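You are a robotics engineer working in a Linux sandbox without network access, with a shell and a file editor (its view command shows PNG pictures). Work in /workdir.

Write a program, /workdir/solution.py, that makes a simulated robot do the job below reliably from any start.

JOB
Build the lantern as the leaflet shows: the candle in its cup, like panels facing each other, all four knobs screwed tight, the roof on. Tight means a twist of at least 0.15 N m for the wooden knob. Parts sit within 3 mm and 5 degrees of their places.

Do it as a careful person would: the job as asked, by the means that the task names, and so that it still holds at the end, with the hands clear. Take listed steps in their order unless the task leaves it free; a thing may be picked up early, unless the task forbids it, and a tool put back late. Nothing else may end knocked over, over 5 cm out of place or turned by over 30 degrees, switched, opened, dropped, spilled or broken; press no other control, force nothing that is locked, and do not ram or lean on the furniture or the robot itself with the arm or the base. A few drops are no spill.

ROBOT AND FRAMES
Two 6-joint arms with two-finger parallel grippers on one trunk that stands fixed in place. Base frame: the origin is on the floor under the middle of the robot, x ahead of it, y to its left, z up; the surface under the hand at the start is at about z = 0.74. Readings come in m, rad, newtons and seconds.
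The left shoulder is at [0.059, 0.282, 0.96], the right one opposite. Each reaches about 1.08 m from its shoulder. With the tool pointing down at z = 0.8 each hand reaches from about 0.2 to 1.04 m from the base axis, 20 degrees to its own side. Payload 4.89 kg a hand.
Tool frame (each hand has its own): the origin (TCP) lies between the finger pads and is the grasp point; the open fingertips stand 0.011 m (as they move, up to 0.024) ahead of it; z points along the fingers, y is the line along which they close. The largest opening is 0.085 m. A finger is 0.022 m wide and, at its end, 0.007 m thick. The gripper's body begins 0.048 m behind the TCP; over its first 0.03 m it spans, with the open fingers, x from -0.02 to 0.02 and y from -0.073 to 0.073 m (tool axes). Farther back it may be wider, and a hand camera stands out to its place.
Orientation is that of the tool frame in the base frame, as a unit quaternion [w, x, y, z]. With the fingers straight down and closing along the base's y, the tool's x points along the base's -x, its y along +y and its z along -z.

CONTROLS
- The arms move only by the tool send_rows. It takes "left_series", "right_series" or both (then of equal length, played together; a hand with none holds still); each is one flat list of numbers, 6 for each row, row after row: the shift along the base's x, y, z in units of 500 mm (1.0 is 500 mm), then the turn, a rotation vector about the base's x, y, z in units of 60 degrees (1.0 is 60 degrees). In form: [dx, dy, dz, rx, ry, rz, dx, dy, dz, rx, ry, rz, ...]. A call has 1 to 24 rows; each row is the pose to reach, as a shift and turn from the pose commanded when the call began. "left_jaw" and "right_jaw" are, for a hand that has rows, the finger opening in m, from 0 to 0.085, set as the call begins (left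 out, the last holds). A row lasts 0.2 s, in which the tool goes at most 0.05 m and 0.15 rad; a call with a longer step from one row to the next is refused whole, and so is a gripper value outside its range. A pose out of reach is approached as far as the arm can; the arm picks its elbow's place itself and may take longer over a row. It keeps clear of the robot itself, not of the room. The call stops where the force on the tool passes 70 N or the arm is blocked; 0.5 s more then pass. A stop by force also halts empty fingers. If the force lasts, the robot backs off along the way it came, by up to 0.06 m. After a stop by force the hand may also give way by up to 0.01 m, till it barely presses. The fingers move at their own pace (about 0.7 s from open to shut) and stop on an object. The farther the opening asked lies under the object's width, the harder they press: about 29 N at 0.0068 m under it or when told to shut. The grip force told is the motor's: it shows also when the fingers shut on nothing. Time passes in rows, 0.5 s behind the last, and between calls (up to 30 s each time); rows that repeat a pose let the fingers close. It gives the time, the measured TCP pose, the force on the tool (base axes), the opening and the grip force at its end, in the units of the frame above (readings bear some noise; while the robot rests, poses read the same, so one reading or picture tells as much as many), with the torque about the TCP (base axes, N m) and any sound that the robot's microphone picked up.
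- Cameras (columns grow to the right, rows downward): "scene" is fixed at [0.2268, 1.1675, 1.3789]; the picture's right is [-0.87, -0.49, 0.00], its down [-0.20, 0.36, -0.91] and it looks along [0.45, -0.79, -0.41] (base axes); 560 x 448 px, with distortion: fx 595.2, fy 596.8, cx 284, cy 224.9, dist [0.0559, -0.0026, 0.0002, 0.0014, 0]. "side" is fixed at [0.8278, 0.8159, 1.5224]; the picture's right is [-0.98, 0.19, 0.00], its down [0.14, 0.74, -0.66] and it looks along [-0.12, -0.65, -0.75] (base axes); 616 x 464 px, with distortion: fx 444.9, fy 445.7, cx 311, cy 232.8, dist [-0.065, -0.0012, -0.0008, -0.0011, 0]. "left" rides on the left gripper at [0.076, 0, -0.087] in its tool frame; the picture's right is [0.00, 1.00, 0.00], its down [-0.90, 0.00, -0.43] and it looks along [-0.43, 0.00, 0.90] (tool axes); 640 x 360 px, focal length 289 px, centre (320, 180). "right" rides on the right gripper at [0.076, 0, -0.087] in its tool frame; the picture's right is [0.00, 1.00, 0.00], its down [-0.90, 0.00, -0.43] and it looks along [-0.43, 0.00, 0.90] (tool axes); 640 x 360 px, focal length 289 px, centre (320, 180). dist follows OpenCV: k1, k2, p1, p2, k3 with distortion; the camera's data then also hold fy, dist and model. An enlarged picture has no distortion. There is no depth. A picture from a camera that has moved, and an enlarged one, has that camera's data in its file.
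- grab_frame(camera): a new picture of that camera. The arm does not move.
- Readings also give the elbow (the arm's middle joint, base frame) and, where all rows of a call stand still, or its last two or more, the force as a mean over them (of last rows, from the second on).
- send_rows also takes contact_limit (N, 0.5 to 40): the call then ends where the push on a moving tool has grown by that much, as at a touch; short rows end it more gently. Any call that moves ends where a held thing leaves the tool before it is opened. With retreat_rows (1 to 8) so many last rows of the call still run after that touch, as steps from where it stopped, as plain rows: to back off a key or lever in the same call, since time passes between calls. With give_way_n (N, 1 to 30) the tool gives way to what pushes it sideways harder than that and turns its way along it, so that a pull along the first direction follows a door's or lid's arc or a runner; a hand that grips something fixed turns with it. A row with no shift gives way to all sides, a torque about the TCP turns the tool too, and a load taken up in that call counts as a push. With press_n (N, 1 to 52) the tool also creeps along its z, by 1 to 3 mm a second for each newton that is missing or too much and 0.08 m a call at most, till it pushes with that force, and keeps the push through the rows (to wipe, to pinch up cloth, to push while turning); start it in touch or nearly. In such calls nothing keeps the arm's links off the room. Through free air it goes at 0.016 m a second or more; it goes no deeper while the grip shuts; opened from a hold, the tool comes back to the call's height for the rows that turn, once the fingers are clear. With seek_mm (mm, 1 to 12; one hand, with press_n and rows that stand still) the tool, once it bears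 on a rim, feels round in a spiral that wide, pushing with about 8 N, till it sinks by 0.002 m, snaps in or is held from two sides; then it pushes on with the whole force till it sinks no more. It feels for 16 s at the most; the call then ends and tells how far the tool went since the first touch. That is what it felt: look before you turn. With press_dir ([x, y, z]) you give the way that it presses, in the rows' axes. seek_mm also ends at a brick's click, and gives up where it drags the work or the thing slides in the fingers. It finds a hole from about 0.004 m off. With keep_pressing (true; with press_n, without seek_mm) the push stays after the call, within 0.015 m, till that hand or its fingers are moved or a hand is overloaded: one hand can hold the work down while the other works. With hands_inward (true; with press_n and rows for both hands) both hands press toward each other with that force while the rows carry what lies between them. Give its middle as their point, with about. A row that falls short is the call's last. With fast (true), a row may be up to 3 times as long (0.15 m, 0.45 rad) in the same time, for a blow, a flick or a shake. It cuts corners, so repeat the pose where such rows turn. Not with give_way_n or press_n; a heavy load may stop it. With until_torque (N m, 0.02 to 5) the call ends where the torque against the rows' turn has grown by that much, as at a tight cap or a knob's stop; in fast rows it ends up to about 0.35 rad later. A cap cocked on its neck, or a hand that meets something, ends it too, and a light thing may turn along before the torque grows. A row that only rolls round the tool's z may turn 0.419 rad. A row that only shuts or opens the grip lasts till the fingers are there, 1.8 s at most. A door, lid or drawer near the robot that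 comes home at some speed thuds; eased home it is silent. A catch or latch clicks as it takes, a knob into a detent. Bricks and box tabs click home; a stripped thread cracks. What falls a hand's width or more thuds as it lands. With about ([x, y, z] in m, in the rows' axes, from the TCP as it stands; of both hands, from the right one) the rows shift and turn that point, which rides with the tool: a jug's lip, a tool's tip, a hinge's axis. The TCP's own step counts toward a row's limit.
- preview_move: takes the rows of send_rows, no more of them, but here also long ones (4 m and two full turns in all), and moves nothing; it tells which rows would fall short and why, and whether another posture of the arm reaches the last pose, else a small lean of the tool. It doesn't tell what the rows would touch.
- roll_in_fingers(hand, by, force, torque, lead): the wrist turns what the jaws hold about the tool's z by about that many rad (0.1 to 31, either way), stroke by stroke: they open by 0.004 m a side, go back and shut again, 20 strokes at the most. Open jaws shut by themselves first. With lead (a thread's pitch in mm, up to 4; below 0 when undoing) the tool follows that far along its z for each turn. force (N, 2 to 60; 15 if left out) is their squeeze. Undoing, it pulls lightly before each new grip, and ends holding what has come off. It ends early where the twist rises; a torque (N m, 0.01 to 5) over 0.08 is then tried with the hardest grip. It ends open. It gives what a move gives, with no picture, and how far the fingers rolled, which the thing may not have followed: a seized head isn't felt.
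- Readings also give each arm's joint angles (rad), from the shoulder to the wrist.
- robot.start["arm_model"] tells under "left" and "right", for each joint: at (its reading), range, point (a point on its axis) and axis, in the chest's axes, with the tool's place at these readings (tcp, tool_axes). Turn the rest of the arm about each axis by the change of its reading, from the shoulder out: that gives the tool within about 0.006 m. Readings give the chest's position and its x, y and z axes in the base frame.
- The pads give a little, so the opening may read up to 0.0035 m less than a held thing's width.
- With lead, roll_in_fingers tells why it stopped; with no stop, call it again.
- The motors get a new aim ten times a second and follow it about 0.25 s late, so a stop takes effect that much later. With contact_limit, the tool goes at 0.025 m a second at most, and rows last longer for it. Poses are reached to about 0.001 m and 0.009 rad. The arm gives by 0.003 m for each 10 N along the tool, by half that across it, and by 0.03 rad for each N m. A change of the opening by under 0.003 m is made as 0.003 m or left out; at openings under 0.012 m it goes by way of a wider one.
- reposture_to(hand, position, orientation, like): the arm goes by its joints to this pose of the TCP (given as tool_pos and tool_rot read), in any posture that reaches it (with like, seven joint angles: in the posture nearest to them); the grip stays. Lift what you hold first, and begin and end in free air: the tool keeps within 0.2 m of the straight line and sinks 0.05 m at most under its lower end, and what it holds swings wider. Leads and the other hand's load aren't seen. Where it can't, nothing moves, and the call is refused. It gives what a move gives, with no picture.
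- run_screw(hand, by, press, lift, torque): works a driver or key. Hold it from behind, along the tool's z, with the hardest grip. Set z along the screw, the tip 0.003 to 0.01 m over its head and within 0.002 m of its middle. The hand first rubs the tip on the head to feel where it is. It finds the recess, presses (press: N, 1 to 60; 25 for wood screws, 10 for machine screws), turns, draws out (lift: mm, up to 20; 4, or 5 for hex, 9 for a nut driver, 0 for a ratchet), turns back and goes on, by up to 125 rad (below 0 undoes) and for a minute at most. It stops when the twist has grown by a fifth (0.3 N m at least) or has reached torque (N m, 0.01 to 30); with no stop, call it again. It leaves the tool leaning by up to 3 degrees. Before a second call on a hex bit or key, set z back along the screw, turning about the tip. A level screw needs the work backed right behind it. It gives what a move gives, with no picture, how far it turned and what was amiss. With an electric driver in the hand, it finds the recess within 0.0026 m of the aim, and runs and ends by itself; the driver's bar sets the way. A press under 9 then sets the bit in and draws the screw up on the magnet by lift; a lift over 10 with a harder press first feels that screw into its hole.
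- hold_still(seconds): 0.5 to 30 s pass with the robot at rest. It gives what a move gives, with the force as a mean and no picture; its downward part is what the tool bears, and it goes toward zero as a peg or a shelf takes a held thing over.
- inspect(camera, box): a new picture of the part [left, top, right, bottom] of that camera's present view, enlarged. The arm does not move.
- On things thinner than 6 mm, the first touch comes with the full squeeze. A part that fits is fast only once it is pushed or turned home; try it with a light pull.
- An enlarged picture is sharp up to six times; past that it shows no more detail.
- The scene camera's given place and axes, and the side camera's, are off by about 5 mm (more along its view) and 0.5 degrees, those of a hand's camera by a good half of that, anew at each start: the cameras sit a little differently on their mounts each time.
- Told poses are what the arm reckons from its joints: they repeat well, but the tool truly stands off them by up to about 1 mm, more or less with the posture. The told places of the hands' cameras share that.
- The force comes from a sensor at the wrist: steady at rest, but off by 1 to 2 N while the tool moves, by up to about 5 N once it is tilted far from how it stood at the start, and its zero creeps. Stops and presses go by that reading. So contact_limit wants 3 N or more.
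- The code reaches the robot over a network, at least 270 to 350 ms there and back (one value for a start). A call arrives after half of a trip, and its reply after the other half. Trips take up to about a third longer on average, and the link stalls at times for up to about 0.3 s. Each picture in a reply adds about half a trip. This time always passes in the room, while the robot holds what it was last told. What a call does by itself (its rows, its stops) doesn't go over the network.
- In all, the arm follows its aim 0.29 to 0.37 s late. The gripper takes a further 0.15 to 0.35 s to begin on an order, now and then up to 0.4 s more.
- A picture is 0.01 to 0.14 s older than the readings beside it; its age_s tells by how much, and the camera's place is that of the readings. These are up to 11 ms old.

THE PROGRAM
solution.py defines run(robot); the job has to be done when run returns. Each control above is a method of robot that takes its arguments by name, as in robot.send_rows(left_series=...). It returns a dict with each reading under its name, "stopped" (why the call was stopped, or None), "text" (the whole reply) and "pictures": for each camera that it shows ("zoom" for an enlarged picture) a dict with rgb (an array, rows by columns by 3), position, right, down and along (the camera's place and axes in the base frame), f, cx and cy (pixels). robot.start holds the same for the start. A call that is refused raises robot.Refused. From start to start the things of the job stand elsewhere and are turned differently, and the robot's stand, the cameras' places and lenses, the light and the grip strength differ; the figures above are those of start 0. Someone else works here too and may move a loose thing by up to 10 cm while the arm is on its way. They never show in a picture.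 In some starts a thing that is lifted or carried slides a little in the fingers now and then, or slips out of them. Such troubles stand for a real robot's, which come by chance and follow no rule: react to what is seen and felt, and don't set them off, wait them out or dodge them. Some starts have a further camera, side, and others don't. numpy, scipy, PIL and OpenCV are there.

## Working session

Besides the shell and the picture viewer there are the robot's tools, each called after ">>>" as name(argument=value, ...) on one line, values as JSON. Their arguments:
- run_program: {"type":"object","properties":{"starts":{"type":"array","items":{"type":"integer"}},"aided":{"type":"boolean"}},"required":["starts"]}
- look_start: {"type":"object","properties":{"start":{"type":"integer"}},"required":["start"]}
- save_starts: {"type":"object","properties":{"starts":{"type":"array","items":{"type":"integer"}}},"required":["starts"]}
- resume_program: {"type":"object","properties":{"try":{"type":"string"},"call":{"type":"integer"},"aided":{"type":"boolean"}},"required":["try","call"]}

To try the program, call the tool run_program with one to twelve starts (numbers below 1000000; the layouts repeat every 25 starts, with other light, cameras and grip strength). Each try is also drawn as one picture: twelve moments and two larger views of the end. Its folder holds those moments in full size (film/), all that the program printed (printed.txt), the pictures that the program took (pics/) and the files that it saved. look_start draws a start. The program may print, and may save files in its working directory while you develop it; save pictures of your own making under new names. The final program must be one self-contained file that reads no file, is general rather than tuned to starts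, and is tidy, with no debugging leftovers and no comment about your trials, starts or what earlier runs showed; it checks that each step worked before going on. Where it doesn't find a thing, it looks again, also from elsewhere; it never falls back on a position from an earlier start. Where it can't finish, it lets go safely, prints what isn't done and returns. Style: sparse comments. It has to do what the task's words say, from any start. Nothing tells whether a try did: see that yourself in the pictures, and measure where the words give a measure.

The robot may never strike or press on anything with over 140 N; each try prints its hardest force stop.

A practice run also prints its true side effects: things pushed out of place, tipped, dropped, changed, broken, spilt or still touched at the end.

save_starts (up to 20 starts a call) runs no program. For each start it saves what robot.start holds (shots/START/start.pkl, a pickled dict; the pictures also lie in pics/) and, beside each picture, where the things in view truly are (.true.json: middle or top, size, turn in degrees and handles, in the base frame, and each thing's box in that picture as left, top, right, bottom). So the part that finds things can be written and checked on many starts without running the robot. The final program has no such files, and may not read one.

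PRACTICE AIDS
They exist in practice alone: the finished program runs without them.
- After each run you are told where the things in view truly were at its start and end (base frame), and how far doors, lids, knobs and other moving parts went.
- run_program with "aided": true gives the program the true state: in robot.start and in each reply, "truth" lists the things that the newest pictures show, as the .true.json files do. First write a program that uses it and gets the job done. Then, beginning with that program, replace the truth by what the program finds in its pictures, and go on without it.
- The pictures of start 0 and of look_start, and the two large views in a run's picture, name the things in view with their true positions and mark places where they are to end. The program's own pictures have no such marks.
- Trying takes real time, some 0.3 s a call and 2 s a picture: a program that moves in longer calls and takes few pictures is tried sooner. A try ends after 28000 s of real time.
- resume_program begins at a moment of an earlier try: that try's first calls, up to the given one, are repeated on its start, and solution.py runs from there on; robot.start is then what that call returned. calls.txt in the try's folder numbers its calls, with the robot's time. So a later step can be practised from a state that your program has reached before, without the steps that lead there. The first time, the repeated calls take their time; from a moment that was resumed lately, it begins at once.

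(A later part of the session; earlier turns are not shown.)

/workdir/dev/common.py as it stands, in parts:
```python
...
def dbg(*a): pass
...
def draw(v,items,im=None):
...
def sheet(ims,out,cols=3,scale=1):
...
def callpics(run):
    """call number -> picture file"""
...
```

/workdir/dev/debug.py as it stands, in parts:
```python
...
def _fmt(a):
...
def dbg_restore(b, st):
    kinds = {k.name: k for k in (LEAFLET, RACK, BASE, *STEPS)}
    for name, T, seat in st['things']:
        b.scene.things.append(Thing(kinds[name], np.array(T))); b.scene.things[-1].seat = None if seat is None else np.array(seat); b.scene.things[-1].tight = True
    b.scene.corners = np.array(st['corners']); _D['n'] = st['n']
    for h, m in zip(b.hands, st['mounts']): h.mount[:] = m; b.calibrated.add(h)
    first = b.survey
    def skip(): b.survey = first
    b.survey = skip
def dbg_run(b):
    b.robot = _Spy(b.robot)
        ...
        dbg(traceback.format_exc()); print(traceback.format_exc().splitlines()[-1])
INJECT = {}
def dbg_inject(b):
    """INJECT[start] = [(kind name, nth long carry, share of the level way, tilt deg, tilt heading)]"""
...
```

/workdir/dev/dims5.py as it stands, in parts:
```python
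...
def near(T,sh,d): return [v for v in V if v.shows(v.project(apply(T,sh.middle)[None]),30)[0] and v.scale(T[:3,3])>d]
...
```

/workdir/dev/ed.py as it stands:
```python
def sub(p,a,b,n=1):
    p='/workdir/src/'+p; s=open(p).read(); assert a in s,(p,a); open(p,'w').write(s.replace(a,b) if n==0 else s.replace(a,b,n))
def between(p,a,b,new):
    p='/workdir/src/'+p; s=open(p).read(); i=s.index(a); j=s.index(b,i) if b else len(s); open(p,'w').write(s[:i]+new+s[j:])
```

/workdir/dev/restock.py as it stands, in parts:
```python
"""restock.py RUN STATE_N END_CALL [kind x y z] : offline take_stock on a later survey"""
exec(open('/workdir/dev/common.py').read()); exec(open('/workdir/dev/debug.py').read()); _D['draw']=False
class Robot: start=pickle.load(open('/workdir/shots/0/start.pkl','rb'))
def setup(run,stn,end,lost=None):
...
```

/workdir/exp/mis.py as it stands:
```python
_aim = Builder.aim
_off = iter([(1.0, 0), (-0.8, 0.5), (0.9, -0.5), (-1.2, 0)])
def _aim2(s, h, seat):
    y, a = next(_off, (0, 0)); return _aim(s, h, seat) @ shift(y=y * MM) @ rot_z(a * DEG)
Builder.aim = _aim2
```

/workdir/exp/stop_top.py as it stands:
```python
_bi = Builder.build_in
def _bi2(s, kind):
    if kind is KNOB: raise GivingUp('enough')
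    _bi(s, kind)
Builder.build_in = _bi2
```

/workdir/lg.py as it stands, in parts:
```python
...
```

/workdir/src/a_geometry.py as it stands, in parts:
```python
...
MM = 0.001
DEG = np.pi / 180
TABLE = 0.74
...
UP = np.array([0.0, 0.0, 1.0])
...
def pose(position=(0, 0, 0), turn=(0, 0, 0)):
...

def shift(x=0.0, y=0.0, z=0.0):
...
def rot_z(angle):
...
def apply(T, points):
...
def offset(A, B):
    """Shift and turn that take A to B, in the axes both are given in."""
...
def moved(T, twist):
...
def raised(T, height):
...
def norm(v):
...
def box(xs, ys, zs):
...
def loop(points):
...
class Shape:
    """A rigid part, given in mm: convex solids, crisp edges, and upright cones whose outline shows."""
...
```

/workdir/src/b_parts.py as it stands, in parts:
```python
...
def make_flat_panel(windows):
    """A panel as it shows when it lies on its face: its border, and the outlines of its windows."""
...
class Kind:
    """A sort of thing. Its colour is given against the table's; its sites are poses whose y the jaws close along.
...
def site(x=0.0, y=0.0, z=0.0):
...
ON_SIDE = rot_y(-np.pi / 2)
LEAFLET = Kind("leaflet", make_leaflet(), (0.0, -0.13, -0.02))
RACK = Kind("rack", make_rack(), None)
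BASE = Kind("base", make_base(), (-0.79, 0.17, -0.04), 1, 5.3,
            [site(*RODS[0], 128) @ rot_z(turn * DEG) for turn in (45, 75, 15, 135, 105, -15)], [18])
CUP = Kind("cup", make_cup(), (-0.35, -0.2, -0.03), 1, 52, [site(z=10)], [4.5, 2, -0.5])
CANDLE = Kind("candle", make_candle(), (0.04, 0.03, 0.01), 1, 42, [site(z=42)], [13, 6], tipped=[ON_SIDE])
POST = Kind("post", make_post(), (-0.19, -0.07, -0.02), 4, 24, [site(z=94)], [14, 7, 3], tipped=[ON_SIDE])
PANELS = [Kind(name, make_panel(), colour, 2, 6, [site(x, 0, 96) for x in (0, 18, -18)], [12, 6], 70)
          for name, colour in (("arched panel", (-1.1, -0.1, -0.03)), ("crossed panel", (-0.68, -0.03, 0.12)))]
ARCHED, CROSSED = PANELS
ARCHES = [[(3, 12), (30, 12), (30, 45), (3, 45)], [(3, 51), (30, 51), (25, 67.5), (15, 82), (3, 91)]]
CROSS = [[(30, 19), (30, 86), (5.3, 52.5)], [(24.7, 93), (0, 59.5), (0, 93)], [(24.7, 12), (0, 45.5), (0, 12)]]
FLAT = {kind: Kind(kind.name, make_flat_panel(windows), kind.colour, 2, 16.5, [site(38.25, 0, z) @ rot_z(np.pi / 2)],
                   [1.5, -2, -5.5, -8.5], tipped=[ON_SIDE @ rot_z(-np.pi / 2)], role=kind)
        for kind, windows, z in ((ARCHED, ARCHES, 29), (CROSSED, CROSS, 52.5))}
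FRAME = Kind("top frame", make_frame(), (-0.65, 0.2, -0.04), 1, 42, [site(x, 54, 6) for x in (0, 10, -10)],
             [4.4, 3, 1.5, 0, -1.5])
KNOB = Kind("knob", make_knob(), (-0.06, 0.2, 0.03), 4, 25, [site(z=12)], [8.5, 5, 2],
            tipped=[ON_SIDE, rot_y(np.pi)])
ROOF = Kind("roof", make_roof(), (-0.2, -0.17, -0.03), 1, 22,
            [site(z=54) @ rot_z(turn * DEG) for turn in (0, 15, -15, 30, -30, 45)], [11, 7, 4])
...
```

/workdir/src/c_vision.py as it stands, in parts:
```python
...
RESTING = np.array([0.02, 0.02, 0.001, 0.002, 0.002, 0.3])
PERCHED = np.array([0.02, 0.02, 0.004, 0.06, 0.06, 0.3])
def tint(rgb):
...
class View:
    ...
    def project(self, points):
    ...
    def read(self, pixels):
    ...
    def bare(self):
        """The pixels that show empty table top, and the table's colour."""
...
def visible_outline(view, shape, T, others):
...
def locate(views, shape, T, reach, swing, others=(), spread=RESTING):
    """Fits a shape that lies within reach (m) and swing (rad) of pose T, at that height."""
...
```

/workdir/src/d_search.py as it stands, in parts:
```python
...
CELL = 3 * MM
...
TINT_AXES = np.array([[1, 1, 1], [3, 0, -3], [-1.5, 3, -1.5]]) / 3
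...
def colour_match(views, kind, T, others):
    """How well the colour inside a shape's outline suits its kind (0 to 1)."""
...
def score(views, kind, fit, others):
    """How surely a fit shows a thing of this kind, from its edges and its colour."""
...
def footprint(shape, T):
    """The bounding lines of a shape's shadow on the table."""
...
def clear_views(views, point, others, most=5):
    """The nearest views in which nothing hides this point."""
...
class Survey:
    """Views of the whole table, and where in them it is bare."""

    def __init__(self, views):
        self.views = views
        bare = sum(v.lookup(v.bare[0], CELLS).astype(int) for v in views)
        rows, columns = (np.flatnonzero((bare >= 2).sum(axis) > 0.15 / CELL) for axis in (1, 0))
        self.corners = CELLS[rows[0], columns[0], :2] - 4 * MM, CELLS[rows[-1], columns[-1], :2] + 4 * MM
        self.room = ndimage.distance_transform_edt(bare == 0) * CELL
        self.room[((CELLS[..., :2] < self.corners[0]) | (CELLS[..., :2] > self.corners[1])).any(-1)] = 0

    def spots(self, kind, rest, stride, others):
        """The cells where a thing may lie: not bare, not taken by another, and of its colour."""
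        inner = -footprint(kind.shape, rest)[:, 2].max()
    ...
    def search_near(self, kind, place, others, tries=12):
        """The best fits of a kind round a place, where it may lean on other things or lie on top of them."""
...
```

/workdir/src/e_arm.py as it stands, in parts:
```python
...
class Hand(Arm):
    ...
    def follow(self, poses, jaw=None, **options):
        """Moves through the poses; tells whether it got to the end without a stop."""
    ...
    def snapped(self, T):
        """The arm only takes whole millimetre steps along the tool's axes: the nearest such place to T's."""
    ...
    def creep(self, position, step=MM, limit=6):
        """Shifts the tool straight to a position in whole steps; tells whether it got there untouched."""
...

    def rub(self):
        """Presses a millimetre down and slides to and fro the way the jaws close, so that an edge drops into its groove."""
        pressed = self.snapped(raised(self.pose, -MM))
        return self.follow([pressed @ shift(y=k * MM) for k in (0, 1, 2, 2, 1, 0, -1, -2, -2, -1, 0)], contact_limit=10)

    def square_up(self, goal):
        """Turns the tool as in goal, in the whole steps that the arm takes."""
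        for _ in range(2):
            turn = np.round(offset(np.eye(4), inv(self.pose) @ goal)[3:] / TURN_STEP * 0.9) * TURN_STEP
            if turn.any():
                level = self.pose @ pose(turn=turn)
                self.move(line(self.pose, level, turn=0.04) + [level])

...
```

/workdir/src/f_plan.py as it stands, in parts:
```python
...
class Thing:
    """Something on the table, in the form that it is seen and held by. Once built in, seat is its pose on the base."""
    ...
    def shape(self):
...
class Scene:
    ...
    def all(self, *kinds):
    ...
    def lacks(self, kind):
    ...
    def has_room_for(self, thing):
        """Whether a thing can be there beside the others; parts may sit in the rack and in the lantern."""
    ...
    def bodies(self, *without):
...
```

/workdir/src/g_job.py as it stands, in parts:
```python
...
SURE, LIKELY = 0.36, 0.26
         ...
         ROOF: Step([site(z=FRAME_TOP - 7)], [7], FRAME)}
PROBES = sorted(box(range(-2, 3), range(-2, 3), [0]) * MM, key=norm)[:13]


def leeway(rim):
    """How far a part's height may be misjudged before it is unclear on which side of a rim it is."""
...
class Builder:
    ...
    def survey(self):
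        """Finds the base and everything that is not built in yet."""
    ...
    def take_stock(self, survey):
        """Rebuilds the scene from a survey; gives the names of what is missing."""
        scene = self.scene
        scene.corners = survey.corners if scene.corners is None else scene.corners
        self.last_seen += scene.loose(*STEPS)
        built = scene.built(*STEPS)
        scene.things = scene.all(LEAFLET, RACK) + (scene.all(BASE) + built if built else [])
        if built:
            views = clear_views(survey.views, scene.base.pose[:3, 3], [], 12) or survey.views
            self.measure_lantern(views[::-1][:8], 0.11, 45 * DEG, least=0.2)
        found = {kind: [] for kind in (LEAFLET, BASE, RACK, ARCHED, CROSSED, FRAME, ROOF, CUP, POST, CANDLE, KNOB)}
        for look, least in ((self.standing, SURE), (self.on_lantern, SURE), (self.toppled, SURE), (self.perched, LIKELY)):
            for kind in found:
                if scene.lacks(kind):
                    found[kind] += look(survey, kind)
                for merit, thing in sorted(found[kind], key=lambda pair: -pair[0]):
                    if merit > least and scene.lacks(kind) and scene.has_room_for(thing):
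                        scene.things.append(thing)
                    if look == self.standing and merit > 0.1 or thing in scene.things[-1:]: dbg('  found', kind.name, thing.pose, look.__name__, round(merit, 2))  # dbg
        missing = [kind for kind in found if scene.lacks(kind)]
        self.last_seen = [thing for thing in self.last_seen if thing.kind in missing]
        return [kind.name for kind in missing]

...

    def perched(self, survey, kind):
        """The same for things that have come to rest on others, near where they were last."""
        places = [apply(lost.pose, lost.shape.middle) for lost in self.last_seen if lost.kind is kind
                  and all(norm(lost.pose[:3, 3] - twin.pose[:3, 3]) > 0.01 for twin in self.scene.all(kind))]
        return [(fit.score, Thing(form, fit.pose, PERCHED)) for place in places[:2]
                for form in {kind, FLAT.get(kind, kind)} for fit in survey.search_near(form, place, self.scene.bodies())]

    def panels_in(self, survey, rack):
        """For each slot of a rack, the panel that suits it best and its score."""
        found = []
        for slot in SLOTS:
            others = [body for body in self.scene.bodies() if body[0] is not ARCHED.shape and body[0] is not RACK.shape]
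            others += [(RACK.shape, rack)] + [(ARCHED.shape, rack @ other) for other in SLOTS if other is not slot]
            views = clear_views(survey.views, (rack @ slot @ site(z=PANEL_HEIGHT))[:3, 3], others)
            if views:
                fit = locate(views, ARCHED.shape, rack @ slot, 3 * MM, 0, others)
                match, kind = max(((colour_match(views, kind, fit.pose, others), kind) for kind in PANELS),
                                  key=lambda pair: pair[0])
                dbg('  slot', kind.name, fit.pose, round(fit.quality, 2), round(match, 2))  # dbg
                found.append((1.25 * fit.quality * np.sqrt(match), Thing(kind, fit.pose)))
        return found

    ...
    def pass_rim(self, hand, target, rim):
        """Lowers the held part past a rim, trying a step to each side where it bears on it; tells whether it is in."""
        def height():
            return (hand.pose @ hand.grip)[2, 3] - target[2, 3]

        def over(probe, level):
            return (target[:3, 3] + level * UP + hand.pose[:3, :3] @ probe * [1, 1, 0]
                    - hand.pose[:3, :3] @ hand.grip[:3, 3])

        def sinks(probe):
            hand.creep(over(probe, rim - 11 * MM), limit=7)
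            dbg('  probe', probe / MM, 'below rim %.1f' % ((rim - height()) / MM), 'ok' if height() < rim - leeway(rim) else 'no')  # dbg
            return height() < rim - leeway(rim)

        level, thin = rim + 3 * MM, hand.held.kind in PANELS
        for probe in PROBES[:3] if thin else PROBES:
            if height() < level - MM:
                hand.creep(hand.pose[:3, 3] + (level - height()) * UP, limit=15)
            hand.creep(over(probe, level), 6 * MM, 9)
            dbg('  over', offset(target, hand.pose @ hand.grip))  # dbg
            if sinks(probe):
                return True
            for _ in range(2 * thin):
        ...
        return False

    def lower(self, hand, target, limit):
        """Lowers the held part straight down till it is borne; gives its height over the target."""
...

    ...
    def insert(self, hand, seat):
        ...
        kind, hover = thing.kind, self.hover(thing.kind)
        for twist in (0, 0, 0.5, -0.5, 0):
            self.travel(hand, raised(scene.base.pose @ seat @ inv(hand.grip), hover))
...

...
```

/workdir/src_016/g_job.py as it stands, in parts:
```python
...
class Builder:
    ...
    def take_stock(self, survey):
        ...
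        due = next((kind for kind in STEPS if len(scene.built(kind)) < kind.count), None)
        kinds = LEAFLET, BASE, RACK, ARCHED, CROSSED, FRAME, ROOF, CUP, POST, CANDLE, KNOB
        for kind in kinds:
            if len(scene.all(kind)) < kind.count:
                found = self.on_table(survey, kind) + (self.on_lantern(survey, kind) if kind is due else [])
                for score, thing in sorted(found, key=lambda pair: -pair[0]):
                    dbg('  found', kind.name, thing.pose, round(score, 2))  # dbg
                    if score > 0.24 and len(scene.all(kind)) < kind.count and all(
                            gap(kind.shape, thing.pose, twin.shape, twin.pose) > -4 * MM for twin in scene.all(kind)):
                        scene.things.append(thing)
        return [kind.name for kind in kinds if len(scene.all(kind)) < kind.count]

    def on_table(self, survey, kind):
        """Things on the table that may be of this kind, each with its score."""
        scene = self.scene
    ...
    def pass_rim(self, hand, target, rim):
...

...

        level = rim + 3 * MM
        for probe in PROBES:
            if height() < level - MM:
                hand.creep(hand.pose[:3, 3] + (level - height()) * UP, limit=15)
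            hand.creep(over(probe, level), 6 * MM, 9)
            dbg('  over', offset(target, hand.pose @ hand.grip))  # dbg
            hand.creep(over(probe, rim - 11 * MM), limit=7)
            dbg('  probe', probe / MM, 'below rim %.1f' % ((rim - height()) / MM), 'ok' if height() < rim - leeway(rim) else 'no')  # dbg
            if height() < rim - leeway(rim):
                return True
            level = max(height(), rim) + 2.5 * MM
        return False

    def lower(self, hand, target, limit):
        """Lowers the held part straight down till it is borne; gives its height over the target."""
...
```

```bash
cd /workdir && python3 lg.py 20 28 -a | grep -B1 "over\|probe\|lowered\|=====\|grip" | grep -v "^--\|TEXT"| cut -c1-110
```

```text
#262 L (803.3 21.8 936.8|142.0 t15.0) w43.2 F[0.3, -0.2, 0.2] T[0.08, 0.07, -0.01]
#262 ===== arched panel cpu 1 rss 97
#271 L (693.6 -30.9 1009.5|142.0 t0.5) w6.0 F[0.3, 0.1, 0.0] T[0.01, 0.04, 0.0]
#274   grip arched panel <1.16 -0.00 -1.70|-0.02 -0.26 0.01> q 0.65 0.61 n 101
#275 L (694.7 -32.4 984.7|142.0 t0.5) w6.0 F[0.5, 0.0, 0.6] T[0.01, 0.05, 0.01]
#275   over <0.68 1.22 109.49|0.05 -0.16 -0.09>
#276 L (694.4 -32.9 970.2|142.0 t0.5) w6.0 F[0.6, -0.1, 0.6] T[0.05, 0.0, 0.03]
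#276   probe [0. 0. 0.] below rim 11.0 ok
#278 L (694.8 -32.7 875.0|142.1 t0.5) w6.0 F[1.0, 0.6, 1.2] T[0.11, 0.03, 0.02] STOP[stopped in row 11 (left h
#278   lowered <0.64 0.52 -0.21|-0.16 -0.09 0.02>
#282   check arched panel <0.29 -0.80 -1.66|0.11 0.15 0.15> q 0.75 0.52 n 36
#282 ===== arched panel cpu 3 rss 226
#290 L (760.4 52.5 1008.0|142.2 t0.5) w6.0 F[0.8, 0.2, 0.5] T[0.01, 0.08, 0.01]
#293   grip arched panel <1.16 -0.04 -2.11|0.01 -0.36 -0.02> q 0.61 0.55 n 101
#295 L (762.6 54.1 983.0|142.7 t0.1) w6.0 F[0.4, -0.5, 0.3] T[0.08, 0.07, 0.01]
#295   over <-0.15 0.58 109.04|-0.20 -0.04 -0.23>
#296 L (762.8 53.8 969.3|142.7 t0.1) w6.0 F[0.0, -0.2, 0.9] T[0.02, -0.04, -0.02]
#296   probe [0. 0. 0.] below rim 10.7 ok
#298 L (762.4 54.0 874.4|142.7 t0.2) w6.0 F[0.2, -0.5, 1.6] T[0.06, -0.03, 0.01] STOP[stopped in row 11 (left 
#298   lowered <-0.15 0.41 0.44|-0.23 -0.15 -0.23>
#302   check arched panel <-1.31 1.74 0.60|0.00 0.07 0.68> q 0.77 0.49 n 33
#302 ===== crossed panel cpu 5 rss 240
#312 L (684.6 43.7 1008.7|-128.0 t0.1) w5.6 F[0.5, 0.1, 0.1] T[-0.01, 0.06, 0.01]
#315   grip crossed panel <1.15 0.01 -1.60|-0.03 -0.30 -0.01> q 0.84 0.84 n 101
#318 L (687.3 44.2 983.2|-129.1 t0.4) w5.6 F[0.5, -0.2, 0.3] T[0.04, 0.04, 0.0]
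#318   over <0.45 0.23 108.93|-0.01 0.04 -0.43>
#319 L (687.5 43.6 980.5|-129.1 t0.3) w5.6 F[0.4, 0.3, 1.5] T[0.01, 0.01, -0.01] STOP[stopped in row 9 (left h
#319   probe [0. 0. 0.] below rim -0.2 no
#321 L (687.1 44.4 980.3|-129.1 t0.6) w5.6 F[0.3, -0.1, 2.0] T[0.07, -0.05, 0.01] STOP[stopped in row 5 (left 
#321   probe [0. 0. 0.] below rim -0.0 no
#323 L (686.9 44.1 979.2|-129.1 t0.6) w5.6 F[-0.3, -0.5, 1.4] T[0.03, 0.01, 0.0] STOP[stopped in row 7 (left h
#323   probe [0. 0. 0.] below rim 1.1 no
#325 L (688.5 45.0 982.7|-129.1 t0.7) w5.6 F[0.1, -0.4, -0.1] T[0.07, -0.01, 0.0]
#325   over <0.97 0.94 108.44|-0.06 0.40 -0.43>
#326 L (688.4 44.1 978.8|-129.1 t0.7) w5.6 F[-0.3, 0.2, 1.1] T[-0.01, -0.08, 0.01] STOP[stopped in row 9 (left
#326   probe [-1.  0.  0.] below rim 1.5 no
#328 L (688.0 44.0 977.6|-129.2 t0.6) w5.6 F[0.2, -1.1, 2.0] T[-0.03, 0.0, -0.03] STOP[stopped in row 7 (left 
#328   probe [-1.  0.  0.] below rim 2.7 no
#330 L (687.5 43.8 977.2|-129.1 t0.3) w5.6 F[0.1, -0.4, 1.9] T[-0.02, 0.1, -0.01] STOP[stopped in row 6 (left 
#330   probe [-1.  0.  0.] below rim 3.1 no
#332 L (687.4 43.7 982.9|-129.1 t0.3) w5.6 F[0.7, -0.4, 0.2] T[0.07, 0.08, -0.02]
#332   over <0.93 -0.09 108.63|0.09 -0.16 -0.43>
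#333 L (687.3 43.7 977.0|-129.2 t0.3) w5.6 F[0.4, 0.1, 0.4] T[-0.03, 0.07, 0.01] STOP[stopped in row 11 (left 
#333   probe [ 0. -1.  0.] below rim 3.3 no
#335 L (687.3 43.3 976.8|-129.1 t0.4) w5.6 F[-0.1, -0.8, 2.0] T[0.04, 0.05, -0.03] STOP[stopped in row 6 (left
#335   probe [ 0. -1.  0.] below rim 3.5 no
#337 L (687.4 43.5 976.7|-129.2 t0.5) w5.6 F[0.3, -1.0, 1.3] T[0.04, 0.07, -0.03] STOP[stopped in row 6 (left 
#337   probe [ 0. -1.  0.] below rim 3.6 no
#340 L (686.3 44.4 1006.6|-128.2 t0.3) w5.6 F[0.6, 0.2, -0.7] T[-0.01, 0.07, -0.01]
#343   grip crossed panel <-6.49 -0.35 -0.49|0.22 -3.88 0.04> q 0.83 0.83 n 69
#346 L (684.9 46.1 983.1|-128.4 t4.2) w5.6 F[0.2, 0.1, 0.3] T[-0.01, -0.01, 0.0]
#346   over <0.02 0.09 109.00|-0.06 -0.35 -0.16>
#347 L (685.5 46.7 978.3|-128.4 t4.4) w5.6 F[0.5, -0.1, -0.2] T[0.04, 0.08, 0.01] STOP[stopped in row 11 (left
#347   probe [0. 0. 0.] below rim 1.8 no
#349 L (686.2 47.2 977.2|-128.4 t4.5) w5.6 F[0.0, -0.1, 0.7] T[0.04, 0.0, -0.03] STOP[stopped in row 6 (left h
#349   probe [0. 0. 0.] below rim 2.9 no
#351 L (685.1 47.8 976.5|-128.4 t4.5) w5.6 F[0.7, 0.3, 1.1] T[-0.04, 0.06, -0.02] STOP[stopped in row 6 (left 
#351   probe [0. 0. 0.] below rim 3.6 no
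#353 L (685.9 47.3 982.2|-128.4 t4.4) w5.6 F[0.2, 0.0, -0.5] T[0.0, 0.01, -0.01]
#353   over <1.02 0.81 108.11|-0.32 -0.35 -0.16>
#354 L (686.7 48.3 975.7|-128.4 t4.7) w5.6 F[1.0, 0.4, 0.0] T[0.03, 0.06, 0.01] STOP[stopped in row 12 (left h
#354   probe [-1.  0.  0.] below rim 4.4 no
#356 L (686.9 48.7 975.3|-128.4 t4.3) w5.6 F[0.6, 1.1, 1.4] T[-0.02, -0.03, 0.01] STOP[stopped in row 6 (left 
#356   probe [-1.  0.  0.] below rim 4.8 no
#358 L (687.0 48.7 975.1|-128.4 t4.4) w5.6 F[1.1, 0.4, 1.6] T[0.04, 0.08, -0.02] STOP[stopped in row 6 (left h
#358   probe [-1.  0.  0.] below rim 5.0 no
#360 L (685.5 45.4 982.7|-128.4 t3.9) w5.6 F[1.2, 2.8, 0.8] T[0.24, -0.17, -0.04]
#360   over <0.91 -0.24 108.59|0.14 -0.51 -0.16>
#361 L (685.1 44.7 977.1|-128.4 t3.9) w5.6 F[1.2, 1.9, 1.7] T[0.12, 0.01, -0.04] STOP[stopped in row 11 (left 
#361   probe [ 0. -1.  0.] below rim 3.0 no
#363 L (685.6 44.7 976.9|-128.4 t4.5) w5.6 F[0.7, 0.4, 1.3] T[0.1, -0.02, -0.02] STOP[stopped in row 5 (left h
#363   probe [ 0. -1.  0.] below rim 3.2 no
#365 L (685.8 46.3 975.8|-128.4 t4.5) w5.6 F[1.3, 0.7, 0.5] T[0.15, -0.2, 0.03] STOP[stopped in row 6 (left ha
#365   probe [ 0. -1.  0.] below rim 4.3 no
#368 L (687.0 45.7 1006.7|-127.8 t4.2) w5.6 F[0.2, 0.0, -0.2] T[0.02, 0.0, -0.02]
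#371   grip crossed panel <4.45 0.23 -2.00|-0.14 2.63 -0.06> q 0.79 0.79 n 96
#374 L (687.1 44.2 981.4|-127.8 t1.8) w5.6 F[0.4, -0.1, 0.2] T[0.02, 0.01, 0.01]
#374   over <0.22 -0.30 109.31|0.07 0.26 -0.15>
#375 L (686.9 44.1 967.5|-127.8 t1.8) w5.6 F[0.5, 0.6, -0.1] T[-0.1, 0.06, 0.01]
#375   probe [0. 0. 0.] below rim 10.6 ok
#377 L (687.5 44.7 872.3|-127.8 t1.7) w5.6 F[0.6, 0.8, 0.7] T[-0.09, -0.01, 0.0] STOP[stopped in row 11 (left 
#377   lowered <0.71 0.48 0.21|0.23 0.20 -0.15>
#381   check crossed panel <0.47 0.69 -1.69|-0.22 0.17 0.06> q 0.79 0.62 n 40
#381 ===== crossed panel cpu 8 rss 280
#389 L (770.1 -22.6 1009.0|-127.8 t0.4) w5.6 F[0.6, 0.3, 0.6] T[-0.02, 0.06, 0.0]
#392   grip crossed panel <0.48 -0.00 -1.99|-0.02 -0.27 0.00> q 0.86 0.83 n 102
#393 L (770.5 -21.5 984.3|-127.8 t0.4) w5.6 F[0.6, 0.9, 0.6] T[-0.14, 0.07, -0.01]
#393   over <-0.11 0.87 109.59|0.05 -0.12 0.29>
#394 L (770.5 -22.1 980.2|-127.8 t0.3) w5.6 F[0.4, 0.3, 2.0] T[0.0, 0.0, 0.0] STOP[stopped in row 9 (left hand
#394   probe [0. 0. 0.] below rim 0.5 no
#396 L (770.4 -22.1 969.0|-127.8 t0.4) w5.6 F[0.7, 0.3, 0.2] T[-0.05, 0.08, -0.01]
#396   probe [0. 0. 0.] below rim 11.7 ok
#398 L (771.0 -22.7 874.3|-127.8 t0.4) w5.6 F[0.6, 0.6, 1.2] T[-0.12, 0.05, -0.01] STOP[stopped in row 12 (lef
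#398   lowered <0.39 -0.33 -0.41|0.05 -0.12 0.29>
#402   check crossed panel <0.61 0.69 -2.37|-0.12 0.08 0.18> q 0.89 0.52 n 35
#402 ===== top frame cpu 10 rss 293
#414 R (686.2 43.4 942.2|-127.6 t0.2) w42.0 F[0.2, 0.0, -0.6] T[0.05, 0.07, 0.02]
#416   grip top frame <-1.07 -0.09 0.03|-0.10 -0.17 0.01> q 0.71 0.71 n 207
#417 R (685.2 43.6 919.3|-127.6 t0.2) w42.0 F[-0.6, -0.2, -0.3] T[0.07, -0.05, 0.02]
#417   over <0.06 0.92 21.34|-0.07 -0.00 0.21>
#418 R (685.2 42.8 905.4|-127.6 t0.2) w42.0 F[-0.8, 0.0, 0.7] T[0.05, -0.08, 0.02]
#418   probe [0. 0. 0.] below rim 10.6 ok
#420 R (685.3 43.1 897.7|-127.7 t0.3) w42.0 F[0.0, -0.4, 0.8] T[0.1, -0.01, 0.0] STOP[stopped in row 12 (right
#420   lowered <0.18 0.40 -0.21|-0.02 -0.10 0.16>
#424   check top frame <-0.09 -0.15 -0.03|-0.04 0.13 0.01> q 0.70 0.36 n 274
#424 ===== knob cpu 12 rss 297
```

```bash
cd /workdir && python3 - <<'E'
exec(open('dev/ed.py').read())
between('e_arm.py','    def rub(self','    def square_up(self','''    def rub(self):
        """Presses a held panel a millimetre down and swings each of its ends to and fro, to drop them into their grooves."""
        pressed = self.snapped(raised(self.pose, -MM))
        self.follow([moved(pressed @ shift(y=side * MM), [0, 0, 0, 0, 0, end * side * DEG])
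                     for end in (1, -1, 1) for side in (0, 1, 1, 0, -1, -1, 0)], contact_limit=10)

''')
sub('g_job.py','for probe in PROBES[:3] if thin else PROBES:','for probe in PROBES[:1] if thin else PROBES:')
sub('g_job.py','hand.creep(over(probe, rim - 11 * MM), limit=7)','hand.creep(over(probe, rim - 11 * MM), limit=6)')
E
python3 build.py runs/017_start28/state0260.pkl exp/stop_top.py exp/mis.py
```

```text
(no output)
```

>>> resume_program(try="runs/017_start28", call=260)

```text
start 28: the program ran to its end; ended at 987 s after 155 calls; force stops 0; side effects: none; picture: runs/021_start28/film.png
truly, at the start (base frame, m): lantern base middle [0.778, 0.018, 0.815], turned 142.0 degrees; candle cup middle [0.954, 0.017, 0.749], turned 74.0 degrees; flameless candle middle [0.66, -0.413, 0.778], turned 71.0 degrees; corner post middle [0.656, 0.279, 0.795], turned -114.0 degrees; corner post middle [0.938, 0.325, 0.795], turned -98.0 degrees; corner post middle [1.0, 0.374, 0.795], turned -47.0 degrees; corner post middle [0.768, 0.392, 0.795], turned -78.0 degrees; arched panel middle [0.762, 0.215, 0.799], turned -90.0 degrees; crossed panel middle [0.804, 0.215, 0.799], turned -90.0 degrees; arched panel middle [0.846, 0.215, 0.799], turned -90.0 degrees; crossed panel middle [0.888, 0.215, 0.799], turned -90.0 degrees; top frame middle [0.934, -0.238, 0.746], turned -99.0 degrees; lantern roof middle [0.868, -0.47, 0.771], turned -41.0 degrees; wooden knob middle [0.794, -0.371, 0.753], turned -178.0 degrees; wooden knob middle [0.763, -0.323, 0.753], turned -33.0 degrees; wooden knob middle [0.712, -0.249, 0.753], turned -75.0 degrees
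truly, at the end (base frame, m): lantern base middle [0.728, 0.011, 0.815], turned 142.0 degrees; candle cup middle [0.729, 0.01, 0.771], turned -23.0 degrees; flameless candle middle [0.728, 0.01, 0.804], turned 108.0 degrees; corner post middle [0.652, 0.001, 0.817], turned -128.0 degrees; corner post middle [0.738, -0.065, 0.817], turned -128.0 degrees; corner post middle [0.804, 0.02, 0.817], turned -127.0 degrees; corner post middle [0.719, 0.086, 0.817], turned -128.0 degrees; arched panel middle [0.695, -0.031, 0.819], turned -38.0 degrees; crossed panel middle [0.685, 0.044, 0.819], turned 52.0 degrees; arched panel middle [0.761, 0.053, 0.819], turned -37.0 degrees; crossed panel middle [0.771, -0.023, 0.819], turned -128.0 degrees; top frame middle [0.729, 0.01, 0.878], turned -128.0 degrees; lantern roof middle [0.868, -0.47, 0.771], turned -41.0 degrees; wooden knob middle [0.794, -0.371, 0.753], turned -178.0 degrees; wooden knob middle [0.763, -0.323, 0.753], turned -33.0 degrees; wooden knob middle [0.712, -0.249, 0.753], turned -75.0 degrees
Giving up: enough
Not done: a knob is not built in; a roof is not built in
```

```bash
cd /workdir && python3 lg.py 21 28 | grep  "over\|probe\|lowered\|=====\|grip" | grep -v "^--\|TEXT"| cut -c1-110
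```

```text
#262 ===== arched panel cpu 1 rss 97
#273   grip arched panel <1.26 -0.01 -1.44|0.00 -0.34 -0.17> q 0.63 0.58 n 100
#274   over <0.27 0.12 109.39|0.05 -0.14 -0.10>
#275   probe [0. 0. 0.] below rim -0.4 no
#277   probe [0. 0. 0.] below rim -0.3 no
#279   probe [0. 0. 0.] below rim -0.1 no
#285   grip arched panel <-0.26 -0.05 -0.09|0.04 -0.13 0.29> q 0.60 0.58 n 99
#288   over <-0.11 -0.20 109.40|-0.06 -0.26 0.18>
#289   probe [0. 0. 0.] below rim 11.0 ok
#291   lowered <-0.31 0.40 -0.10|-0.06 -0.26 0.07>
#295 ===== arched panel cpu 4 rss 226
#306   grip arched panel <0.99 0.05 -2.08|-0.05 -0.26 -0.05> q 0.60 0.52 n 101
#308   over <-0.47 -0.08 109.43|0.12 -0.24 -0.13>
#309   probe [0. 0. 0.] below rim 0.6 no
#311   probe [0. 0. 0.] below rim 1.5 no
#313   probe [0. 0. 0.] below rim 2.8 no
#319   grip arched panel <6.15 -0.01 -1.10|-0.01 3.72 -0.00> q 0.64 0.64 n 101
#322   over <0.83 0.10 109.59|0.21 0.09 -0.20>
#323   probe [0. 0. 0.] below rim 1.2 no
#325   probe [0. 0. 0.] below rim 11.2 ok
#327   lowered <0.09 -0.94 0.69|0.03 0.27 -0.07>
#331 ===== crossed panel cpu 6 rss 252
#344   grip crossed panel <1.27 0.01 -1.55|-0.02 -0.24 -0.03> q 0.85 0.82 n 101
#345   over <1.19 0.01 109.00|0.11 -0.34 0.17>
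#346   probe [0. 0. 0.] below rim 0.0 no
#348   probe [0. 0. 0.] below rim 11.6 ok
#350   lowered <0.48 -0.30 0.20|0.26 -0.39 0.07>
#354 ===== crossed panel cpu 8 rss 291
#365   grip crossed panel <0.65 -0.00 -1.74|-0.02 -0.23 -0.01> q 0.85 0.85 n 102
#368   over <0.81 0.20 108.63|0.09 -0.36 0.26>
#369   probe [0. 0. 0.] below rim -0.3 no
#371   probe [0. 0. 0.] below rim -0.2 no
#373   probe [0. 0. 0.] below rim -0.2 no
#379   grip crossed panel <-0.08 -0.22 0.01|0.12 -0.06 0.02> q 0.85 0.68 n 102
#381   over <-0.64 0.25 110.08|0.11 -0.08 0.25>
#382   probe [0. 0. 0.] below rim 2.7 no
#384   probe [0. 0. 0.] below rim 10.4 ok
#386   lowered <0.46 -0.56 -0.03|0.26 -0.14 0.25>
#390 ===== top frame cpu 11 rss 294
#404   grip top frame <-1.06 -0.12 -0.22|0.05 -0.07 0.03> q 0.69 0.69 n 207
#407   over <-0.40 0.49 21.09|0.03 0.28 -0.18>
#408   probe [0. 0. 0.] below rim 10.7 ok
#410   lowered <0.71 0.09 -0.12|0.03 0.02 -0.18>
#414 ===== knob cpu 13 rss 294
```

```bash
cd /workdir && python3 - <<'E'
exec(open('dev/ed.py').read())
between('e_arm.py','    def rub(self','    def square_up(self','')
sub('g_job.py','''key=norm)[:13]
''','''key=norm)[:13]
GROOVE_PROBES = box([0], (0, 0.5, -0.5, 1, -1), [0]) * MM
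''')
between('g_job.py','        def sinks(probe)','    def lower(self','''        level = rim + 3 * MM
        for probe in GROOVE_PROBES if hand.held.kind in PANELS else PROBES:
            if height() < level - MM:
                hand.creep(hand.pose[:3, 3] + (level - height()) * UP, 2 * MM, 15)
            hand.creep(over(probe, level), 6 * MM, 9)
            dbg('  over', offset(target, hand.pose @ hand.grip))  # dbg
            hand.creep(over(probe, rim - 11 * MM), limit=6)
            dbg('  probe', probe / MM, 'below rim %.1f' % ((rim - height()) / MM), 'ok' if height() < rim - leeway(rim) else 'no')  # dbg
            if height() < rim - leeway(rim):
                return True
            level = max(height(), rim) + 3.5 * MM
        return False

''')
sub('g_job.py','for twist in (0, 0, 0.5, -0.5, 0):','for twist in (0, 0.4, -0.4, 0, 0.7, -0.7):')
E
python3 - <<'E'
import os; os.chdir('/workdir')
exec(open('dev/common.py').read())
P=callpics('017_start27')
ns=[n for n in sorted(P) if 250<n<=288 and 'zoom' not in P[n]]
sheet([cv2.imread(P[n])[:,:,::-1] for n in ns[:6]],'m1.png',3,0.8)
E
grep "INJECT" runs/017_start{27,31}/log.txt; grep "#288" runs/017_start27/log.txt | grep -v knob | head -20
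```

```text
runs/017_start27/log.txt:#248 INJECT crossed panel (692.8 221.3 917.6|6.0 t20.0)
runs/017_start31/log.txt:#301 INJECT arched panel (749.5 16.7 911.4|140.5 t0.1)
#288 R (449.2 -420.1 1099.0|179.5 t0.4) w85.3 F[0.5, -0.4, 0.3] T[0.13, 0.08, 0.01] rows 11 {} (450.0 -420.0 1100.0|180.0 t0.0)
```

View /workdir/m1.png

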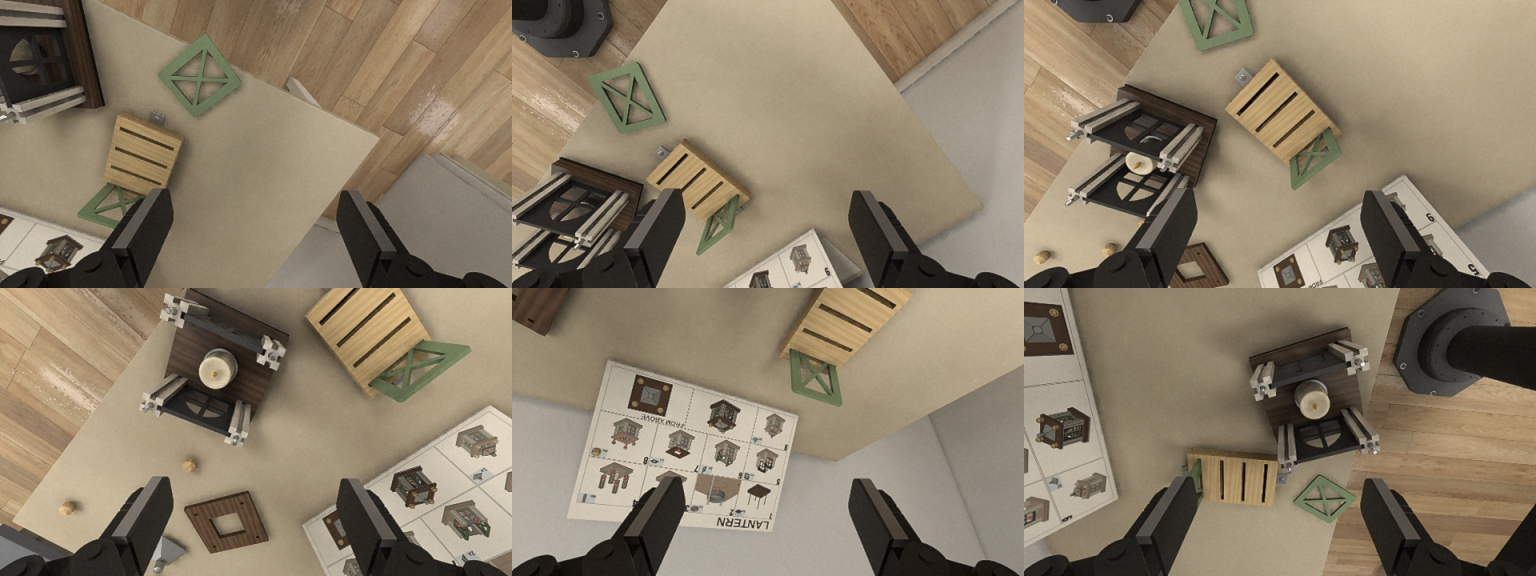

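```bash
cd /workdir && cat > /tmp/t1.py <<'E'
exec(open('/workdir/dev/restock.py').read().split("if __name__")[0])
b,sv=setup('017_start27',239,287)
F=FLAT[CROSSED]; rest=F.tipped[0][0]; others=[x for x in b.scene.bodies() ]
print(sv.corners, 'inner',-footprint(F.shape, rest)[:, 2].max(), 'room', sv.room[int((0.63-0.45)/CELL),int((0.311+0.9)/CELL)])
w=norm(apply(rest,F.shape.vertices)[:,:2]).max(); print(w)
sp=sv.spots(F,rest,1,others); print(len(sp), sp[norm(sp[:,:2]-[0.63,0.311]).argmin()] if len(sp) else None)
p=np.array([0.63,0.311,0.743]); near=clear_views(sv.views,p,others); print(len(near))
best=max((locate(near,F.shape,shift(0.63,0.311,TABLE)@rot_z(a*DEG)@rest,6*MM,15*DEG,others) for a in range(0,180,30)),key=lambda f:f.quality)
print(_fmt(best.pose),best.quality,best.count,len(F.shape.points),colour_match(near,F,best.pose,others),score(near,F,best,others))
for v in near:
    pts=visible_outline(v,F.role.shape,best.pose,others)[0]; px=v.project(apply(best.pose,F.shape.middle+0.8*(pts-F.shape.middle)))
    print((tint(np.median(v.read(px),axis=0))-v.bare[1])@TINT_AXES.T, F.colour)
ims=[]
for v in near[:4]:
    c=v.project(p).astype(int).clip([80,45],[560,315]); im=draw(v,[]); im=cv2.resize(im[c[1]-45:c[1]+45,c[0]-80:c[0]+80],(640,360),interpolation=cv2.INTER_CUBIC)
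    P,_=visible_outline(v,F.shape,best.pose,[])
    for q in (v.project(apply(best.pose,P))-c+[80,45]+0.5)*4-0.5: cv2.circle(im,tuple(np.round(q).astype(int)),1,(255,0,0),-1)
    ims.append(im)
sheet(ims,'/workdir/m1.png',2)
E
python3 /tmp/t1.py
```

```text
(array([ 0.59, -0.55]), array([1.27, 0.65])) inner 0.0465 room 0.05762811813689564
0.07013201836536576
127 [0.63 0.31 0.74]
5
(582.6 336.3 743.2|60.2 t90.0) 0.42358226970375035 965 250 0.284311150954323 0.22585760567779642
[-0.25 -0.1   0.13] (-0.68, -0.03, 0.12)
[-0.21 -0.09  0.14] (-0.68, -0.03, 0.12)
[-0.25 -0.11  0.13] (-0.68, -0.03, 0.12)
[-0.26 -0.1   0.13] (-0.68, -0.03, 0.12)
[-0.29 -0.09  0.13] (-0.68, -0.03, 0.12)
```

View /workdir/m1.png

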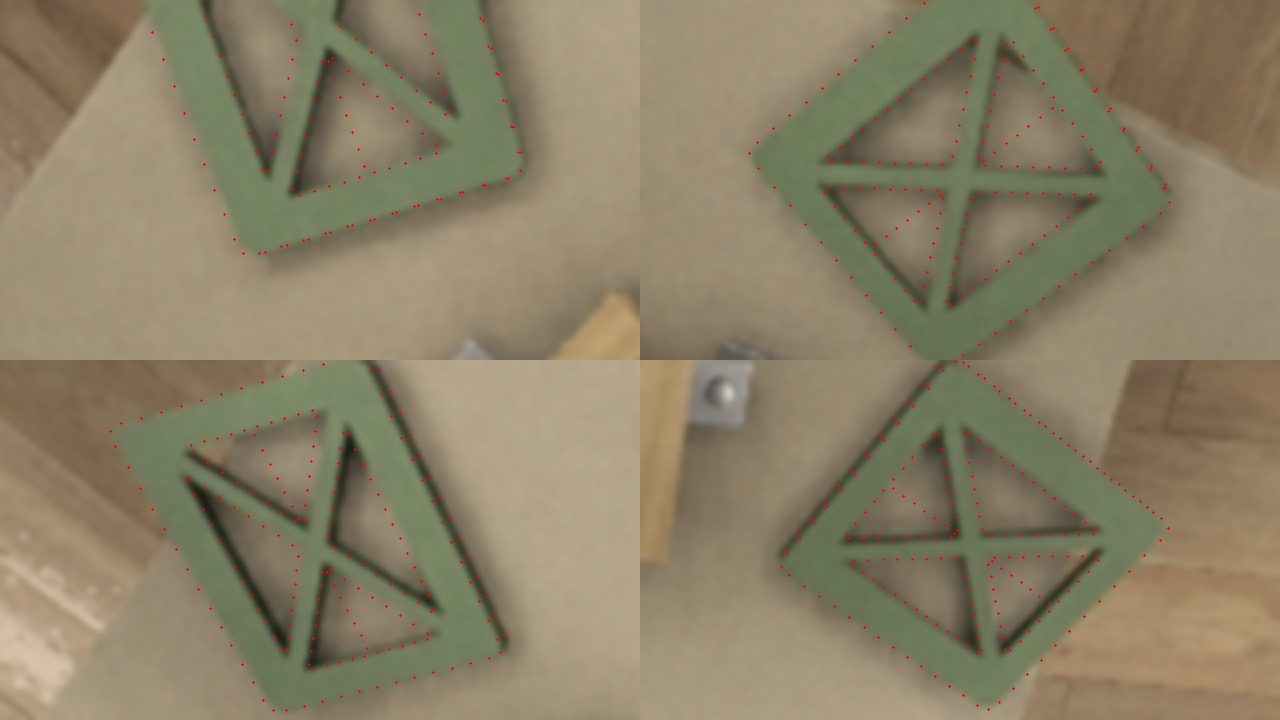

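```bash
cd /workdir && python3 - <<'E'
exec(open('dev/ed.py').read())
between('b_parts.py','    shape = Shape(border,','    outer = np.abs','''    edges = [(a, b) for window in windows for side in (1, -1)
             for a, b in loop(np.array([(side * x, 3, z) for x, z in window])) if a[0] or b[0]]
    shape = Shape(border, edges, spacing=5, period=180)
''')
between('b_parts.py','FLAT = {kind','FRAME = Kind','''FLAT = {kind: Kind(kind.name, make_flat_panel(windows), colour, 2, 16.5, [site(38.25, 0, z) @ rot_z(np.pi / 2)],
                   [1.5, -2, -5.5, -8.5], tipped=[ON_SIDE @ rot_z(-np.pi / 2)], role=kind)
        for kind, windows, colour, z in ((ARCHED, ARCHES, (-0.8, -0.15, -0.03), 29),
                                         (CROSSED, CROSS, (-0.3, -0.09, 0.13), 52.5))}
''')
E
cat > /tmp/t2.py <<'E'
exec(open('/workdir/dev/restock.py').read().split("if __name__")[0])
b,sv=setup('017_start31',294,341)
p=np.array([0.828,-0.014,0.759]); near=clear_views(sv.views,p,b.scene.bodies(),6)
ims=[]
for v in near[:6]:
    c=v.project(p).astype(int).clip([120,68],[520,292]); im=draw(v,[]); ims.append(cv2.resize(im[c[1]-68:c[1]+68,c[0]-120:c[0]+120],(640,360),interpolation=cv2.INTER_CUBIC))
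sheet(ims,'/workdir/m1.png',3,0.7)
E
python3 /tmp/t2.py; python3 dev/restock.py 017_start27 239 287 cros 690 220 900 | grep -i "cross\|\["; python3 /tmp/t2.py
```

```text
  found crossed panel (887.8 264.7 745.2|89.5 t0.0) standing 0.46 10s
  check crossed panel <-0.04 -1.94 0.26|0.08 0.02 0.09> q 0.27 0.23 n 173 12s
  check crossed panel <-1.90 1.66 17.56|0.02 0.06 1.10> q 0.34 0.34 n 162 12s
  found crossed panel (582.6 336.3 743.2|60.2 t90.0) toppled 0.47 16s
  found crossed panel (582.6 336.3 743.2|60.2 t90.0) perched 0.47 16s
[] 16s 198
```

View /workdir/m1.png

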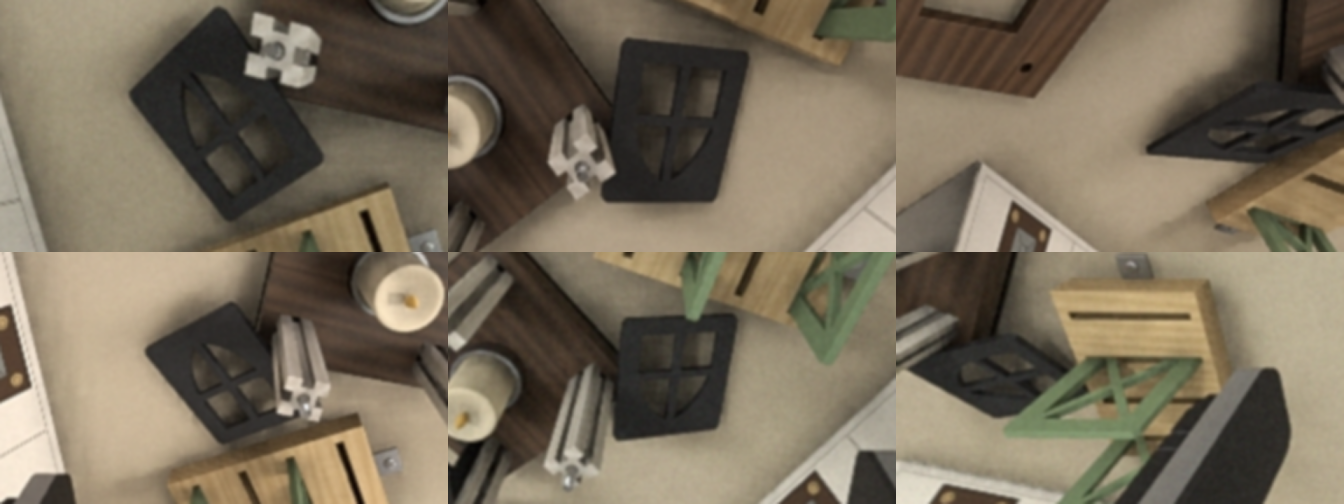

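```bash
cd /workdir && python3 - <<'E'
exec(open('dev/ed.py').read())
sub('d_search.py','''    """Views of the whole table, and where in them it is bare."""

    def __init__(self, views):
        self.views = views
''','''    """Views of the whole table, where in them it is bare, and for each kind what may be one, with its score."""

    def __init__(self, views):
        self.views = views
        self.candidates = collections.defaultdict(list)
''')
between('g_job.py','        found = {kind: [] for kind in (LEAFLET','        self.last_seen = [thing for','''        kinds = LEAFLET, BASE, RACK, ARCHED, CROSSED, FRAME, ROOF, CUP, POST, CANDLE, KNOB
        for look, least in ((self.standing, SURE), (self.on_lantern, SURE), (self.toppled, SURE), (self.perched, LIKELY)):
            for kind in filter(scene.lacks, kinds):
                found, survey.candidates[kind] = survey.candidates[kind] + look(survey, kind), []
                for merit, thing in sorted(found, key=lambda pair: -pair[0]):
                    if scene.lacks(kind) and scene.has_room_for(thing):
                        if merit > least:
                            scene.things.append(thing)
                        else:
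                            survey.candidates[kind].append((merit, thing))
                        if merit > 0.1: dbg('  found', kind.name, thing.pose, look.__name__, round(merit, 2))  # dbg
        missing = list(filter(scene.lacks, kinds))
''')
between('g_job.py','    def perched(self','    def panels_in(','''    def perched(self, survey, kind):
        """The same for things that have come to rest on others, near where they were last or may be now."""
        hints = [lost for lost in self.last_seen[::-1] if lost.kind is kind
                 and all(norm(lost.pose[:3, 3] - twin.pose[:3, 3]) > 0.01 for twin in self.scene.all(kind))][:1]
        hints += [thing for _, thing in survey.candidates[kind] if hints and thing.spread is RESTING][:1]
        return [(fit.score, Thing(form, fit.pose, PERCHED)) for hint in hints for form in {kind, FLAT.get(kind, kind)}
                for fit in survey.search_near(form, apply(hint.pose, hint.shape.middle), self.scene.bodies())]

''')
s=open('dev/debug.py').read()
s=s.replace("    b.survey = skip\n","    if not RESURVEY: b.survey = skip\n").replace("INJECT = {}\n","INJECT = {}; RESURVEY = False\n")
open('dev/debug.py','w').write(s)
E
echo "RESURVEY = True" > exp/resurvey.py
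python3 dev/restock.py 017_start31 294 341 arch 749 17 911 | grep -i "arch\|\["; sed -n 248,253p runs/017_start27/calls.txt;  python3 build.py runs/017_start27/state0239.pkl exp/resurvey.py exp/stop_top.py
```

```text
  check arched panel <-2.69 1.78 -0.45|0.04 -0.07 -0.10> q 0.25 0.25 n 131 15s
  found arched panel (813.1 36.6 742.7|14.1 t90.0) toppled 0.24 22s
  found arched panel (833.5 -54.7 742.7|-172.5 t90.0) toppled 0.16 22s
  found arched panel (830.0 -6.1 739.8|101.1 t0.0) toppled 0.15 22s
  found arched panel (828.7 40.7 743.5|14.2 t90.0) toppled 0.14 22s
  found arched panel (828.6 -48.7 743.4|166.8 t90.0) toppled 0.11 22s
  found arched panel (814.4 37.2 759.0|14.2 t90.1) perched 0.36 104s
[] 104s 191
248 594.7 s send_rows
249 596.7 s send_rows
250 598.4 s send_rows
251 601.6 s send_rows
252 602.0 s grab_frame
253 605.9 s send_rows
```

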